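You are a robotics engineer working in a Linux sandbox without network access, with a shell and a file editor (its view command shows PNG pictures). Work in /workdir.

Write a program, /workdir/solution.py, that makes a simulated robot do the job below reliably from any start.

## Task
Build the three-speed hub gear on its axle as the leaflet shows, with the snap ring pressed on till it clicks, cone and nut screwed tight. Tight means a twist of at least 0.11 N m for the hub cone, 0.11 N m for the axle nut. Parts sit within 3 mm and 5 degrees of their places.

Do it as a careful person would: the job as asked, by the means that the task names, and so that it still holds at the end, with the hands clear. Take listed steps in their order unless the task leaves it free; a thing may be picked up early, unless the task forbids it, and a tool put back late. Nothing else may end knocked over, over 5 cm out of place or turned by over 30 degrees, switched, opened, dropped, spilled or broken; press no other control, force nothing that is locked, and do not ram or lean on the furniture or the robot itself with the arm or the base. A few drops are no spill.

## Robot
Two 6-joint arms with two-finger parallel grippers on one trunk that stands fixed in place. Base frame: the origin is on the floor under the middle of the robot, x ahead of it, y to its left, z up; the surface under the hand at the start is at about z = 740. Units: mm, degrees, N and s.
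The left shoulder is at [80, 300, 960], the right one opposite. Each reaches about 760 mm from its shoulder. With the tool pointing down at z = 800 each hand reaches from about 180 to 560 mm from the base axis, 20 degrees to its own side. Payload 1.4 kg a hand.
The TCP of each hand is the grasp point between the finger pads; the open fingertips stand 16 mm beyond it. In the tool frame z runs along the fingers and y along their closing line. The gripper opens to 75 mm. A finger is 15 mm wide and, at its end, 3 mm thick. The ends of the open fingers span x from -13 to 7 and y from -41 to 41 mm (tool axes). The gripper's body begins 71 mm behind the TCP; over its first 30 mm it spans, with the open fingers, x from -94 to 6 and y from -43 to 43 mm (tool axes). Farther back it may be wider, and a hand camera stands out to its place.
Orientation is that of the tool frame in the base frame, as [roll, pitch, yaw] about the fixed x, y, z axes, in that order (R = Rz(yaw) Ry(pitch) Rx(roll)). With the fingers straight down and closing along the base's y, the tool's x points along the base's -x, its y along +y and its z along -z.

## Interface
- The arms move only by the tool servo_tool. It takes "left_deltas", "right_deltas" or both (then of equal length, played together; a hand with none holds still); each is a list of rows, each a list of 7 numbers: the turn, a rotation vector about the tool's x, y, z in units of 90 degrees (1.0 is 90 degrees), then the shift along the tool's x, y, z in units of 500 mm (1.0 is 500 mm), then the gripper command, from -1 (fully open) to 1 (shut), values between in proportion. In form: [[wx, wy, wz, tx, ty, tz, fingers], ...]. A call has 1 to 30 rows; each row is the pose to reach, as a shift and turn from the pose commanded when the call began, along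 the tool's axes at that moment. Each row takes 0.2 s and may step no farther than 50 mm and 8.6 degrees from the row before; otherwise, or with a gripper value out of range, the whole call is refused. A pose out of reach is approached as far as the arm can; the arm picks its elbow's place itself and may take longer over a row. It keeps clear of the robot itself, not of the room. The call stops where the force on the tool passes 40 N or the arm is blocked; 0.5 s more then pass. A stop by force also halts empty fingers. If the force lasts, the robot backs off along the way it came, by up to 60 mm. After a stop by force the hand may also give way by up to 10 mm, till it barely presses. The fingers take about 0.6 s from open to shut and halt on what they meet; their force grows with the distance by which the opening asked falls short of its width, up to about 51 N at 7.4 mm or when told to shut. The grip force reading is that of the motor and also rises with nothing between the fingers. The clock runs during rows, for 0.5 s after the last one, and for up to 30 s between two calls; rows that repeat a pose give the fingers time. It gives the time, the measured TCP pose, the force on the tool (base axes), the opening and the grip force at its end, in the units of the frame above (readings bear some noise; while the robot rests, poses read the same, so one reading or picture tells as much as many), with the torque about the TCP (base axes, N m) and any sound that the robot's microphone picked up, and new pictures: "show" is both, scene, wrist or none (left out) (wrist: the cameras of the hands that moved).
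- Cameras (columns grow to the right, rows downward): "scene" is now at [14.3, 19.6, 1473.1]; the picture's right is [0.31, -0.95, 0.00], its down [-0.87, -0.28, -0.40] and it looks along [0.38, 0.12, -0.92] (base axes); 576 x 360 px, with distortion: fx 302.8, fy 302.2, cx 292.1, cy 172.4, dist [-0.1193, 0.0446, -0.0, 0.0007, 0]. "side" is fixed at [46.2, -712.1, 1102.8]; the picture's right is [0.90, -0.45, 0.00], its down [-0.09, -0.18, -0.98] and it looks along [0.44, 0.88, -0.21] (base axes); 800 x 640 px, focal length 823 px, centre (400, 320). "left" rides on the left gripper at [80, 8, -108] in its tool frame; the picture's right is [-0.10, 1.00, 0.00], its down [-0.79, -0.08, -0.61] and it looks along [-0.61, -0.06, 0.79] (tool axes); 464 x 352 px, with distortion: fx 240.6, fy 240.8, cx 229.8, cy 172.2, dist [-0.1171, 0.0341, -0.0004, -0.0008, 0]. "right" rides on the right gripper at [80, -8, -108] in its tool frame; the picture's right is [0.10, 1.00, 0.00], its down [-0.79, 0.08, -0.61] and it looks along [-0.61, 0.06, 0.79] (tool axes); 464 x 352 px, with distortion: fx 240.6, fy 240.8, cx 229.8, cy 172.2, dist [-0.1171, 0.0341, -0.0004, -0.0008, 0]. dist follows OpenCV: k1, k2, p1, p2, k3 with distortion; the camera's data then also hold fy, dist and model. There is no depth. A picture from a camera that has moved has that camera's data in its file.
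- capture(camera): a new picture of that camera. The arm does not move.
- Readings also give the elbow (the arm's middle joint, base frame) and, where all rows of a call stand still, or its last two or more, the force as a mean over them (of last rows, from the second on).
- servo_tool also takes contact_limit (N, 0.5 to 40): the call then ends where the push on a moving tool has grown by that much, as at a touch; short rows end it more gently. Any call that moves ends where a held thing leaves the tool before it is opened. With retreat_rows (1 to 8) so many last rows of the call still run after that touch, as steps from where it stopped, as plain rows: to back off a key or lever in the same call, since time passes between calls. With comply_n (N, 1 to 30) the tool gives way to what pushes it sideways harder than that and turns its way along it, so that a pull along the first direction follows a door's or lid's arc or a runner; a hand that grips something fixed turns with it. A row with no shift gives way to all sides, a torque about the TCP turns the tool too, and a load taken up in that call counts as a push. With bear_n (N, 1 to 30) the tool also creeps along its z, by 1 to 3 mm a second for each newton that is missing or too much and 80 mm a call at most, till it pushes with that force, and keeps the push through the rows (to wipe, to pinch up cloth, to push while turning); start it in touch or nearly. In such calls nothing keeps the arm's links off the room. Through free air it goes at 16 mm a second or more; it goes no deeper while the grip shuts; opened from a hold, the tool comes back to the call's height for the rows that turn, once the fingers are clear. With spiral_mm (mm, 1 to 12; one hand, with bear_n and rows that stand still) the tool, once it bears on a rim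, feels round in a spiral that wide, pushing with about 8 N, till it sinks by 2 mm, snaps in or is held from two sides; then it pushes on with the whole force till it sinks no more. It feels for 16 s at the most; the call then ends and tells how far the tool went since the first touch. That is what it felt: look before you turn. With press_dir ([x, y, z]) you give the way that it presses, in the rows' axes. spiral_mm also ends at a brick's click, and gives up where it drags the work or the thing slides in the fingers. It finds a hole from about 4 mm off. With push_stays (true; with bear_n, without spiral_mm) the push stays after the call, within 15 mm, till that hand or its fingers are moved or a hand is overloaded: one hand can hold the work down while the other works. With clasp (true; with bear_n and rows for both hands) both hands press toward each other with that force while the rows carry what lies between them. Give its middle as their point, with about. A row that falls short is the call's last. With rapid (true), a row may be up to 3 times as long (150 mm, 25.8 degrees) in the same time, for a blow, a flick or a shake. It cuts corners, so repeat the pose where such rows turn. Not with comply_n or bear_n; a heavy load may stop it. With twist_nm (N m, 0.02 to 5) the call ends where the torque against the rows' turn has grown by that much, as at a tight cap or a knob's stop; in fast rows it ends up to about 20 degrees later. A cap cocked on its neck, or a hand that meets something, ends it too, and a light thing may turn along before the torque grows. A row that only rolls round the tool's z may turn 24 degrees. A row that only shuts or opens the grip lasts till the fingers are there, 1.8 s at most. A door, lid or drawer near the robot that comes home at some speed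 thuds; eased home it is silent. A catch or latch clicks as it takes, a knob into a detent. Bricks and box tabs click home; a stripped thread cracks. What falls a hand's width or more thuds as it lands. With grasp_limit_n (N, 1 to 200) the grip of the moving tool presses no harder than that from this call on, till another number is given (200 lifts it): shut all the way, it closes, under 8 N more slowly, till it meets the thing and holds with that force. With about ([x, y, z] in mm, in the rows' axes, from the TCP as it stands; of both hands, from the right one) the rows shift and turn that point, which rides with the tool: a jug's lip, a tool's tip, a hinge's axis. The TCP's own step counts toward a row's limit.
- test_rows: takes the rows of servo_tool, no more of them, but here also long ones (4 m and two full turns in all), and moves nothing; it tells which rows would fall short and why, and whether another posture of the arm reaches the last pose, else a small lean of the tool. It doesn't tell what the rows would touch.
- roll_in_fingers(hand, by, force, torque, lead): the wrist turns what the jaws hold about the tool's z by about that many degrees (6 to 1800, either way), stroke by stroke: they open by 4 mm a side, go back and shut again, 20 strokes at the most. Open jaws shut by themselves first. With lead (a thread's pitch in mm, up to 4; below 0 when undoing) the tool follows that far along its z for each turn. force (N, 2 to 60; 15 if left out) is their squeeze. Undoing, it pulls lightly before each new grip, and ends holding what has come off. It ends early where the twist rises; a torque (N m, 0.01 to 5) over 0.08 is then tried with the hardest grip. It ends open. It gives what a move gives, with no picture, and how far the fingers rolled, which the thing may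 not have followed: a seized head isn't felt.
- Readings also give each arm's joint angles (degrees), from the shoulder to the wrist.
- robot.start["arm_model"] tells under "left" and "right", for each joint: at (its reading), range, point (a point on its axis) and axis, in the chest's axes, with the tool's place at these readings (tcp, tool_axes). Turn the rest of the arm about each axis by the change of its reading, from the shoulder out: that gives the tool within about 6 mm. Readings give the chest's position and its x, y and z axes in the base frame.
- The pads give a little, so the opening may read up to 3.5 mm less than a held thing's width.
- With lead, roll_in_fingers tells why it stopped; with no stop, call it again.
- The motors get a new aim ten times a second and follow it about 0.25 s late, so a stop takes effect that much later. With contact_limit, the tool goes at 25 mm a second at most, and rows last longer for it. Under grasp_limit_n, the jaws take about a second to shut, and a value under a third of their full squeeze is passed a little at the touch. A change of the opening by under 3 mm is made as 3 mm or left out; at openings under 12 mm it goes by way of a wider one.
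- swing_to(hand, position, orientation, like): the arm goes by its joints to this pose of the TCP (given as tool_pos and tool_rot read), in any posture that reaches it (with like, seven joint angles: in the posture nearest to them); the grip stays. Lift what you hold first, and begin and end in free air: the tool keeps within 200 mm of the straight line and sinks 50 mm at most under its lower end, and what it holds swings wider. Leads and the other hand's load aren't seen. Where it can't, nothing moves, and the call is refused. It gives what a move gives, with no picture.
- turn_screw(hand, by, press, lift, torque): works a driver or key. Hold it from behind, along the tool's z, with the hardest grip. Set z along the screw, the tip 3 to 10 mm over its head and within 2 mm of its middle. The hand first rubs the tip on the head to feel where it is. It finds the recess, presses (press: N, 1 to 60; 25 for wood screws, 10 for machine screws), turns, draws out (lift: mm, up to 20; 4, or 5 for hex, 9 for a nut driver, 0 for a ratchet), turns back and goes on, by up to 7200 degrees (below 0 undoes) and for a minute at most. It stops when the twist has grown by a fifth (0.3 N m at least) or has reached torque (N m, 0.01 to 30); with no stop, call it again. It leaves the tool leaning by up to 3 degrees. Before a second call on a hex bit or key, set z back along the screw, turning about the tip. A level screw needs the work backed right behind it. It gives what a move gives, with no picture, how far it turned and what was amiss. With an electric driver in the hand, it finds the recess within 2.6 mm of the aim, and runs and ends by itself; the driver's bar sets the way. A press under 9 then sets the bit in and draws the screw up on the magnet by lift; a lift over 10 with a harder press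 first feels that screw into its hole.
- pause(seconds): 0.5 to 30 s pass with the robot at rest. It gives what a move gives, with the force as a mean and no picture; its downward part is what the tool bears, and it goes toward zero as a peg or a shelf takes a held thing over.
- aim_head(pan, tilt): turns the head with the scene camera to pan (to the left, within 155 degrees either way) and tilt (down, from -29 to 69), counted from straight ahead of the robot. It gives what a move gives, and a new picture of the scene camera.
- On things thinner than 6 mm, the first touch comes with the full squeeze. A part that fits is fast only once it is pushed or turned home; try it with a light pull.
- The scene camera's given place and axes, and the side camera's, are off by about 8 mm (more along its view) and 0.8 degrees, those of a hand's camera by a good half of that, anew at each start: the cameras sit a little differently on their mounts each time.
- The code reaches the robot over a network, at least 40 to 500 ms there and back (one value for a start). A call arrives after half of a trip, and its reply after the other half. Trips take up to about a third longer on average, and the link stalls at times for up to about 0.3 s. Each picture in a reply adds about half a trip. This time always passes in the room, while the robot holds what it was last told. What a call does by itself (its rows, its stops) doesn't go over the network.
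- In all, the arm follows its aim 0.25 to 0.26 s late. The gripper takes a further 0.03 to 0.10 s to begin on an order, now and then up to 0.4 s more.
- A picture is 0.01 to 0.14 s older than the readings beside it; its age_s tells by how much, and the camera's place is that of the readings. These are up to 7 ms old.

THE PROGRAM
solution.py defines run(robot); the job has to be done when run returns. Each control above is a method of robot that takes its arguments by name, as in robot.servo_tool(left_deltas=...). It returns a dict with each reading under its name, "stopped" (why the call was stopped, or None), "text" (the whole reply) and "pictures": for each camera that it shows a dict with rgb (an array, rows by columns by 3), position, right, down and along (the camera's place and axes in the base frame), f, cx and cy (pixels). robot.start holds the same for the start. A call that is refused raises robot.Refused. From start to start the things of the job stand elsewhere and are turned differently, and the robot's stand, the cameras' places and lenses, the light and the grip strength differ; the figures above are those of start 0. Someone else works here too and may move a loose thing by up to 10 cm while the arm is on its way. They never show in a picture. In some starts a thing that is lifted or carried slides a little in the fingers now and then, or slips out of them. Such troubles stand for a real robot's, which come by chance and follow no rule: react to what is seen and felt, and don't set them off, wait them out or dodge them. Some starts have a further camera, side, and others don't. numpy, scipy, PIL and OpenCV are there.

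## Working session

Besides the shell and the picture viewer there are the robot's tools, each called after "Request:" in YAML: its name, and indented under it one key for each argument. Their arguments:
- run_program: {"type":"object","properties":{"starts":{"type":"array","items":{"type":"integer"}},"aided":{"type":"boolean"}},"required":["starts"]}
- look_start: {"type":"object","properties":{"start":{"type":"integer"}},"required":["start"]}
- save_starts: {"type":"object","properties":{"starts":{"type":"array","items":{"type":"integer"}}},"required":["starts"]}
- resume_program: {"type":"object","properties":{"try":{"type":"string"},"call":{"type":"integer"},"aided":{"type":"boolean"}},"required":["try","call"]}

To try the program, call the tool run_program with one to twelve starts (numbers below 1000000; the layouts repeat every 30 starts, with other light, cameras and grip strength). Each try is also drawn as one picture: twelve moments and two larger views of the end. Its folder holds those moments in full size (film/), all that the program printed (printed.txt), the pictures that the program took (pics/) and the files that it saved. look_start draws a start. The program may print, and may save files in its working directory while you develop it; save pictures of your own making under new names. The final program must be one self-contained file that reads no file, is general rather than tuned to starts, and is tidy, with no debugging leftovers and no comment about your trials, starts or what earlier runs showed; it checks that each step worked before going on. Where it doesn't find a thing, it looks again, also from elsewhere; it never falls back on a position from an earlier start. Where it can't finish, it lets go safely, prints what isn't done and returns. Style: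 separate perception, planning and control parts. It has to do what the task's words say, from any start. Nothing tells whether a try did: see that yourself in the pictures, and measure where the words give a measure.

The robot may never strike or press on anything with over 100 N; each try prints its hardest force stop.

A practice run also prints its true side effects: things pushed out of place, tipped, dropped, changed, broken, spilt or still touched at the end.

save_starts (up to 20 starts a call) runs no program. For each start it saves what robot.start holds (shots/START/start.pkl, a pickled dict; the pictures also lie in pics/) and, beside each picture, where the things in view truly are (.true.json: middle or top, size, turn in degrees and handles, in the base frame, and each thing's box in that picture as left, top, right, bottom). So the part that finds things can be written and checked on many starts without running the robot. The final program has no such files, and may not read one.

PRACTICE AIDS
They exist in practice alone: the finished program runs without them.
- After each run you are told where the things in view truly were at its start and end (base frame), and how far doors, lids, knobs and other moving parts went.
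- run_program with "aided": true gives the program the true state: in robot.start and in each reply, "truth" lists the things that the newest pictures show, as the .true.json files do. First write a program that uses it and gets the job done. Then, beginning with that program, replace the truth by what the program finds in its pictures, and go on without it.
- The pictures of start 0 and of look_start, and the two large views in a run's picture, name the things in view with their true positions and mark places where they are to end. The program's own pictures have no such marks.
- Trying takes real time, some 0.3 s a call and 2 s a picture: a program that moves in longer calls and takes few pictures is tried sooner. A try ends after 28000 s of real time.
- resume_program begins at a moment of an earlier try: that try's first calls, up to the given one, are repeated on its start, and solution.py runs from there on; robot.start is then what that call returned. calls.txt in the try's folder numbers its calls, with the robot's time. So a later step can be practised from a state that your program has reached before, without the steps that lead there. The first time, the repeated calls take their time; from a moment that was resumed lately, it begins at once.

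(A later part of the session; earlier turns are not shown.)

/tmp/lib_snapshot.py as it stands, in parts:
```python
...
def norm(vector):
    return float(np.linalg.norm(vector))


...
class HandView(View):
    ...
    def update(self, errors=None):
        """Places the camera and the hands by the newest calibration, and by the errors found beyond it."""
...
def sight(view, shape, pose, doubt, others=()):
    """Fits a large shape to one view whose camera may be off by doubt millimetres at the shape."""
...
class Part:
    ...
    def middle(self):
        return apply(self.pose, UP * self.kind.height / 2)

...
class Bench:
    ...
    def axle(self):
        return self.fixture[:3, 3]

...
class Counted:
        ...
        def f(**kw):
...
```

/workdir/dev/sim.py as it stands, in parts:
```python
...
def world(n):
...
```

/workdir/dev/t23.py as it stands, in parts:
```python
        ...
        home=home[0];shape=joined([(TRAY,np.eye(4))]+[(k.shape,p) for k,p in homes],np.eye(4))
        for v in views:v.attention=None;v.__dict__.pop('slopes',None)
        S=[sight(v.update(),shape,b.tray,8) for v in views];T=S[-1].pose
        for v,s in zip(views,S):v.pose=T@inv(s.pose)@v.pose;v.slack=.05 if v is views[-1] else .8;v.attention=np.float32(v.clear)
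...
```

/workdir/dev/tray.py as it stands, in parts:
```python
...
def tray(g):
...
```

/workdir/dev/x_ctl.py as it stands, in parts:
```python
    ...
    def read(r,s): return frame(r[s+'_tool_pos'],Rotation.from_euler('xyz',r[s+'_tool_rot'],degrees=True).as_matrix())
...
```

```bash
cd /workdir/dev; python - <<'E'
s=open('t23.py').read()
s=s.replace("for v in views:v.attention=None;v.__dict__.pop('slopes',None)","for v in views:v.update();v.attention=np.float32(v.clear);v.__dict__.pop('slopes',None)")
s=s.replace("S=[sight(v.update(),shape,b.tray,8) for v in views];T=S[-1].pose","""S=[]
        for v in views:S.append(max((sight(v,shape,S[-1].pose if S else b.tray,dd) for dd in ((3,) if S else (3,8))),key=lambda f:f.score))
        T=S[-1].pose""")
open('t23.py','w').write(s)
E
OMP_NUM_THREADS=1 python t23.py 056_start1 056_start6 | cut -c1-110 | head -44; cat /tmp/o0
```

```text
t1 12 n pin tray 0.72 901 err [-6.9  3.4 -2.1] fit-home [ 0.  -0.   0.2] 0.78 0.87 old-home [-4.2  1.3  1.3]
t1 13 n pin tray 0.63 820 err [-5.4  4.4 -1.4] fit-home [ 0.1 -0.1  0.2] 0.81 0.87 old-home [-10.4   2.8   3.6
t1 14 n pin tray 0.58 721 err [-5.2  4.3 -1.2] fit-home [ 0.2 -0.  -0.6] 0.83 0.84 old-home [-11.2   3.1   4.2
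t1 15 n pin tray 0.68 913 err [-5.8  3.1 -1.4] fit-home [-0.   0.2 -0.1] 0.84 0.81 old-home [0.2 0.  4.2]
t1 16 n pin tray 0.64 899 err [-5.9  5.1 -2.5] fit-home [-0.2  0.2 -0.3] 0.83 0.84 old-home [ 1.1 -0.5  5.2]
t1 17 n pin tray 0.58 830 err [-4.8  4.4 -1. ] fit-home [-0.2  0.2 -0.3] 0.84 0.83 old-home [ 0.8 -0.2  4.2]
t1 18 n pin tray 0.59 852 err [-4.8  4.1 -1.4] fit-home [-0.1  0.1 -0. ] 0.83 0.81 old-home [ 0.5 -0.1  4.6]
t1 23 n pin tray 0.71 652 err [-6.3 -1.5 -0.5] fit-home [0.  0.1 0.1] 0.75 0.84 old-home [ 0.1 -0.   0.2]
t1 24 n pin tray 0.64 680 err [-4.8 -2.  -0.2] fit-home [-0.1  0.1  0.2] 0.78 0.84 old-home [-0.2 -0.   0.2]
t1 25 n pin tray 0.6 663 err [-5.  -1.9  0.1] fit-home [-0.1  0.1  0.1] 0.79 0.83 old-home [-1.  -0.6  0.4]
t1 30 n pin tray 0.66 911 err [-7.1 -0.6 -1.6] fit-home [-0.1 -0.  -0.2] 0.8 0.81 old-home [-0.2 -0.   0.9]
t1 31 n pin tray 0.6 962 err [-5.4 -1.2 -0. ] fit-home [-0.1 -0.  -0.1] 0.84 0.9 old-home [ 0.8  0.3 -0.8]
t1 32 n pin tray 0.58 906 err [-4.6 -0.9  0.2] fit-home [-0.1  0.  -0.1] 0.86 0.93 old-home [-2.  -0.5  0.8]
t1 33 n pin tray 0.58 908 err [-4.7 -0.8  0.3] fit-home [-0.2 -0.  -0. ] 0.88 0.93 old-home [-4.4 -1.1  1.1]
t1 34 n pin tray 0.58 907 err [-5.3 -1.6 -0.1] fit-home [-0.2  0.  -0.2] 0.88 0.9 old-home [-1.5 -0.3 -0.2]
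t1 35 n pin tray 0.58 908 err [-5.7 -0.6 -0.1] fit-home [-0.1  0.  -0.2] 0.89 0.94 old-home [-2.7 -0.7  1. ]
t1 36 n pin tray 0.66 931 err [-5.4 -1.2 -0.4] fit-home [-0.1 -0.1 -0.4] 0.78 0.84 old-home [-7.4 -1.7  3.8]
t1 37 n pin tray 0.6 960 err [-6.7 -1.2 -1. ] fit-home [-0.2 -0.  -0.3] 0.82 0.9 old-home [-5.2 -1.3  2.5]
t6 9 n pin tray 0.72 821 err [ 0.1 -2.1 -0.4] fit-home [-0.1  0.1 -0.1] 0.86 0.88 old-home [-0.2  0.5 -0.4]
t6 10 n pin tray 0.66 741 err [ 0.9 -1.2 -0.6] fit-home [-0.1  0.1  0.1] 0.88 0.95 old-home [-0.2  0.4  0.2]
t6 11 n pin tray 0.64 667 err [ 1.5 -1.  -0.7] fit-home [-0.1  0.2  0.2] 0.89 0.92 old-home [-0.2  0.4  0.4]
t6 16 n pin tray 0.72 834 err [-0.1 -1.  -0.9] fit-home [-0.   0.   0.1] 0.88 0.88 old-home [-0.1  0.3  0.3]
t6 17 n pin tray 0.64 854 err [ 0.5 -0.4 -0.9] fit-home [-0.   0.   0.2] 0.89 0.9 old-home [ 0.2 -0.1  0.2]
t6 18 n pin tray 0.61 828 err [ 0.2 -0.  -1.5] fit-home [-0.1  0.1  0.3] 0.88 0.88 old-home [0.1 0.  0.3]
t6 23 n pin tray 0.72 828 err [ 2.   1.4 -0.7] fit-home [-0.1  0.  -0.2] 0.91 0.88 old-home [ 0.   0.1 -0.2]
t6 24 n pin tray 0.62 854 err [ 0.8  0.2 -1.3] fit-home [-0.1 -0.  -0.3] 0.91 0.92 old-home [ 3.2 -3.8 -1.1]
t6 25 n pin tray 0.6 864 err [-0.7  0.3 -1.8] fit-home [-0.  -0.   0.1] 0.91 0.94 old-home [ 2.9 -3.5 -1. ]
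t6 123 plate tray 0.74 847 err [-2.2 -0.5 -3. ] fit-home [ 0.6 -0.3 -0.4] 0.9 0.92 old-home [ 0.8 -0.4 -0.5]
t6 124 plate tray 0.66 841 err [-0.5  1.7 -3.2] fit-home [ 0.7 -0.3 -0.3] 0.91 0.92 old-home [0.3 0.1 0. ]
t6 125 plate tray 0.6 789 err [-0.3  1.  -2.4] fit-home [ 0.8 -0.4 -0.3] 0.89 0.85 old-home [-0.5  1.2  0.6]
t6 190 ocket tray 0.71 632 err [ 0.7  2.9 -0. ] fit-home [ 0.4 -0.1 -0.1] 0.75 0.8 old-home [ 0.5 -0.1 -0.3]
t6 191 ocket tray 0.72 630 err [ 0.1  1.5 -0.5] fit-home [ 0.5 -0.2 -0.1] 0.78 0.83 old-home [ 0.6 -0.2 -0.2]
t6 192 ocket tray 0.7 568 err [ 0.1  1.2 -0.5] fit-home [ 0.6 -0.2 -0.1] 0.79 0.82 old-home [ 0.7 -0.2 -0.1]
t6 201  ring tray 0.79 336 err [ 0.2  1.3 -0.5] fit-home [ 0.5  0.1 -0.4] 0.84 0.83 old-home [ 0.7  0.1 -0.6]
t6 202  ring tray 0.74 379 err [ 0.3  0.8 -1.4] fit-home [ 0.6  0.1 -0.4] 0.84 0.85 old-home [ 0.6  0.  -0.4]
t6 203  ring tray 0.7 378 err [-0.1  0.7  0.1] fit-home [ 0.9 -0.1 -0.4] 0.82 0.77 old-home [ 1.2 -0.  -0.7]
t6 204  ring tray 0.71 372 err [-0.6  0.8  0.3] fit-home [ 1.2 -0.1 -0.6] 0.81 0.78 old-home [ 3.1 -0.  -1.9]
t6 210  race tray 0.66 548 err [1.7 1.5 0.4] fit-home [-0.1  0.6  0.8] 0.56 0.48 old-home [-0.7  0.5  1.4]
t6 211  race tray 0.62 592 err [0.5 0.7 0.2] fit-home [-0.1  0.6  0.5] 0.58 0.64 old-home [0.3 0.8 0.1]
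t6 212  race tray 0.55 589 err [ 0.3 -0.1  0.7] fit-home [0.1 0.6 0.1] 0.63 0.77 old-home [ 2.   1.2 -1.1]
0 [458.  80.] ['pinion:61'] ['d:pinion', 'd:pawl', 'd:pawl', 'd:pawl'] 15
1 [459.  80.] [] ['d:pawl'] 6
2 [408. -70.] [] ['d:pawl'] 6
3 [408. -70.] [] [] 6
4 [408.  29.] ['driver:69'] ['d:cage', 'd:pawl'] 8
```

```bash
cd /workdir; for r in 056_start2 056_start5 056_start6; do grep -B1 "checkpoint built" runs/$r/log.txt | grep gauge | sed -E 's/^\[[0-9]+ c[0-9]+\] gauge //; s/\|.*//' ; done | sort | awk '{printf "%s\n",$0}' | cut -c1-80 | column -c 200 | head -40; cat /tmp/o0
```

```text
0 [458.  80.] ['pinion:61'] ['d:pinion', 'd:pawl', 'd:pawl', 'd:pawl'] 15
1 [459.  80.] [] ['d:pawl'] 6
2 [408. -70.] [] ['d:pawl'] 6
3 [408. -70.] [] [] 6
4 [408.  29.] ['driver:69'] ['d:cage', 'd:pawl'] 8
5 [510. -20.] [] [] 5
6 [508.  29.] ['pinion:69'] ['d:pawl'] 5
7 [509. 130.] ['pinion:70'] ['d:spring', 'd:spring'] 6
8 [ 454. -340.] [] ['d:pawl', 'd:pawl'] 4
9 [509.  29.] [] ['d:pawl'] 5
10 [458.  80.] ['spring:63'] ['d:spring'] 9
Traceback (most recent call last):
  File "/workdir/dev/t21.py", line 16, in <module>
    part,way=next(((p,w) for p in parts if not p.lying for w in[pl.way(p,site)] if w),(parts[0],None))
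                                                                                       ~~~~~^^^
IndexError: list index out of rangebash: column: command not found
```

```bash
cd /workdir/dev; sed -i 's/            site=b.sites(step)\[0\];parts=\(.*\)$/            site=b.sites(step)[0];parts=\1\n            if not parts:parts=[Part(step.kind,np.eye(4))];b.loose+=parts;put(b,parts[0],site);continue/' t21.py; (OMP_NUM_THREADS=1 OPENBLAS_NUM_THREADS=1 timeout 1500 python t21.py $(seq 11 29) > /tmp/o1 2>&1 &); cd ..; for r in 056_start2 056_start5 056_start6; do grep -B1 "checkpoint built" runs/$r/log.txt | grep gauge | sed -E 's/^\[[0-9]+ c[0-9]+\] gauge //; s/yaw.*//; s/ +/ /g' ; done | sort | paste - - | cut -c1-160
```

```text
ball race 0.54 [ 0.3 -0.2 117.1] tilt [-0.3 0.1] 	ball ring 0.79 [ 0.1 -0.2 81.9] tilt [-0.5 0.5] 
ball ring 0.8 [ 1.8 0.7 81.5] tilt [-0.3 0.5] 	cage plate 0.88 [ 0.3 0.3 69. ] tilt [-0.3 -0. ] 
cage plate 0.9 [ 0.5 -0.1 69. ] tilt [-0.3 -0.1] 	clutch spring 0.69 [ 0.2 -0.1 93.8] tilt [ 0.2 -0.1] 
clutch spring 0.7 [ 0.5 0.2 93.7] tilt [0.3 0.2] 	gear ring 0.66 [ 0.8 1.2 47.3] tilt [-0.6 -0.5] 
gear ring 0.67 [ 0.1 0.2 47. ] tilt [-0.1 -0. ] 	pawl 0.51 [-15.6 -5.4 82. ] tilt [ 2. -0.6] 
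pawl 0.54 [-12.1 -13.9 81.5] tilt [1. 0.5] 	pawl 0.55 [-13.3 -11.6 81.3] tilt [ 0.3 -0.6] 
pawl 0.65 [-17.2 4.9 81.5] tilt [ 0.6 -0.4] 	pinion pin 0.64 [-15.5 -5.1 49.4] tilt [-0.3 0.2] 
pinion pin 0.66 [ -1.8 -16.1 49.2] tilt [0.6 0.4] 	pinion pin 0.69 [-12.3 -9.4 49.4] tilt [ 0.6 -0.2] 
pinion pin 0.72 [-10.1 11.6 49.6] tilt [ 0. -0.8] 	pinion pin 0.75 [-13.7 7.5 49.4] tilt [0.2 0. ] 
pinion pin 0.76 [-10.7 11.6 49.6] tilt [-0. 0.5] 	pinion pin 0.76 [-15.1 -4.7 49.4] tilt [0.2 0.1] 
pinion pin 0.77 [ 2.7 15.3 49.5] tilt [ 0.9 -0.5] 	pinion pin 0.78 [-14.9 -4.7 49.5] tilt [0.4 0.1] 
planet cage 0.66 [ 0.5 0. 41.3] tilt [-0.2 0. ] 	planet cage 0.7 [ 0.5 -0.3 41.2] tilt [-0.3 0.1] 
planet cage 0.72 [ 0.6 -0.2 41.1] tilt [-0.2 0.2] 	planet pinion 0.64 [ 2.6 15.1 59.3] tilt [-0.5 0.3] 
planet pinion 0.66 [-15.5 4.7 59.6] tilt [ 2.1 -2.2] 	planet pinion 0.68 [-6.9 13.5 59.4] tilt [-1.4 -0.8] 
planet pinion 0.69 [-15.5 4.2 59.6] tilt [ 1.3 -2.2] 	planet pinion 0.71 [-10.2 11.5 59.5] tilt [ 0.6 -0.3] 
planet pinion 0.71 [-15.3 -5.3 59.5] tilt [ 0.7 -0.5] 	planet pinion 0.74 [-9.7 12. 59.5] tilt [ 1.6 -0.9] 
sliding clutch 0.67 [ 0.3 -0.2 73.8] tilt [-0.2 -0.2] 	sliding clutch 0.68 [ 0.4 -0.5 74.2] tilt [-0.2 0.1] 
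snap ring 0.78 [ 0.5 0. 111. ] tilt [-0.4 -0.1] 	sprocket 0.72 [ 0.7 0.5 105.7] tilt [0.1 0.5] 
sprocket driver 0.7 [ 0.1 -0.3 91.5] tilt [-0.2 -0. ] 	sprocket driver 0.72 [ 1. 0.6 91.5] tilt [-0.2 0.1] 
```

```bash
cd /workdir/dev; cat > /tmp/q.py <<'E'
from sim import *
for n in range(30):
    h=world(n);b=h.bench;d=sorted(round(norm((p.middle-b.axle)[:2])) for p in b.loose);ys=[p.middle[1]-b.axle[1] for p in b.loose];xs=[p.middle[0] for p in b.loose]
    print(n,d[-3:],'dy',round(min(ys)),round(max(ys)),'x',round(min(xs)),round(max(xs)),'tray',(b.tray[:2,3]-b.axle[:2]).round(),end=' | ' if n%2==0 else '\n')
E
PYTHONPATH=. python /tmp/q.py; grep -h "stock" ../runs/056_start[1256]/log.txt | grep " c82 " | grep -i "nut\|cone" | cut -c1-100; cat /tmp/o1
```

```text
   c82 stock hub cone 0.6 [353.6 246.6 746.8] False 0.0
   c82 stock axle nut 0.5 [398.5  26.5 744.3] False 0.0
   c82 stock hub cone 0.6 [497.5  32.4 746.8] False 0.0
   c82 stock axle nut 0.5 [562.8 320.5 744.3] False 0.0
   c82 stock hub cone 0.5 [380.5 214.  746.8] False 0.0
   c82 stock axle nut 0.5 [544.4  72.9 744.3] False 45.0
   c82 stock axle nut 0.5 [548.2  83.6 744.3] False 45.0
   c82 stock hub cone 0.5 [556.3   8.6 746.8] False 0.0
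11 [459.  81.] ['pinion:69'] ['e:ring', 'd:pawl', 'd:pawl'] 10
12 [409. 130.] ['pinion:61'] ['d:pinion'] 10
13 [409. -20.] ['pawl:63'] ['d:pawl', 'd:pawl'] 8Traceback (most recent call last):
  File "/tmp/q.py", line 1, in <module>
    from sim import *
  File "/workdir/dev/sim.py", line 1, in <module>
    from dv import *
  File "/workdir/dev/dv.py", line 1, in <module>
    from lib import *
  File "/workdir/dev/lib.py", line 8, in <module>
    import cv2
ModuleNotFoundError: No module named 'cv2'
```

```bash
cd /workdir/dev; OMP_NUM_THREADS=1 PYTHONPATH=.:$PYTHONPATH python /tmp/q.py
```

```text
0 [262, 325, 377] dy -278 346 x 251 626 tray [  -9. -210.] | 1 [269, 273, 281] dy -223 269 x 303 596 tray [ 119. -236.]
2 [242, 307, 372] dy -183 364 x 276 585 tray [  13. -191.] | 3 [291, 297, 338] dy -221 314 x 219 569 tray [ -27. -212.]
4 [322, 337, 387] dy -294 362 x 232 606 tray [  -9. -262.] | 5 [338, 352, 369] dy -187 351 x 306 696 tray [  14. -182.]
6 [254, 279, 323] dy -257 246 x 313 683 tray [  -2. -199.] | 7 [264, 285, 349] dy -252 337 x 383 616 tray [ -22. -265.]
8 [305, 308, 337] dy -120 286 x 139 732 tray [-110. -143.] | 9 [259, 316, 375] dy -219 373 x 333 684 tray [  25. -217.]
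10 [323, 346, 388] dy -274 365 x 307 603 tray [  11. -217.] | 11 [222, 266, 362] dy -55 347 x 272 585 tray [  33. -224.]
12 [245, 284, 295] dy -125 295 x 298 586 tray [ -35. -233.] | 13 [372, 383, 405] dy -405 357 x 252 581 tray [ -31. -194.]
14 [310, 352, 355] dy -234 355 x 298 616 tray [ -59. -209.] | 15 [301, 303, 340] dy -252 299 x 336 677 tray [ -65. -186.]
16 [237, 336, 350] dy -65 344 x 309 570 tray [  -9. -250.] | 17 [354, 361, 372] dy -371 360 x 297 649 tray [  22. -203.]
18 [297, 303, 379] dy -128 363 x 272 613 tray [ -37. -236.] | 19 [310, 338, 422] dy -309 381 x 305 639 tray [  -6. -214.]
20 [324, 372, 427] dy -75 347 x 297 708 tray [ -30. -230.] | 21 [245, 289, 400] dy -209 364 x 293 601 tray [  -4. -216.]
22 [264, 291, 364] dy -181 357 x 239 562 tray [   5. -234.] | 23 [337, 338, 379] dy -370 323 x 355 621 tray [  78. -176.]
24 [263, 338, 364] dy -330 317 x 305 631 tray [   3. -225.] | 25 [269, 311, 367] dy -189 361 x 292 618 tray [  -9. -247.]
26 [357, 363, 386] dy -377 357 x 299 580 tray [  71. -188.] | 27 [267, 293, 371] dy -76 352 x 204 603 tray [ -42. -179.]
28 [300, 355, 422] dy -375 295 x 214 495 tray [  36. -191.] | 29 [308, 308, 311] dy -249 309 x 328 655 tray [ -19. -215.]
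```

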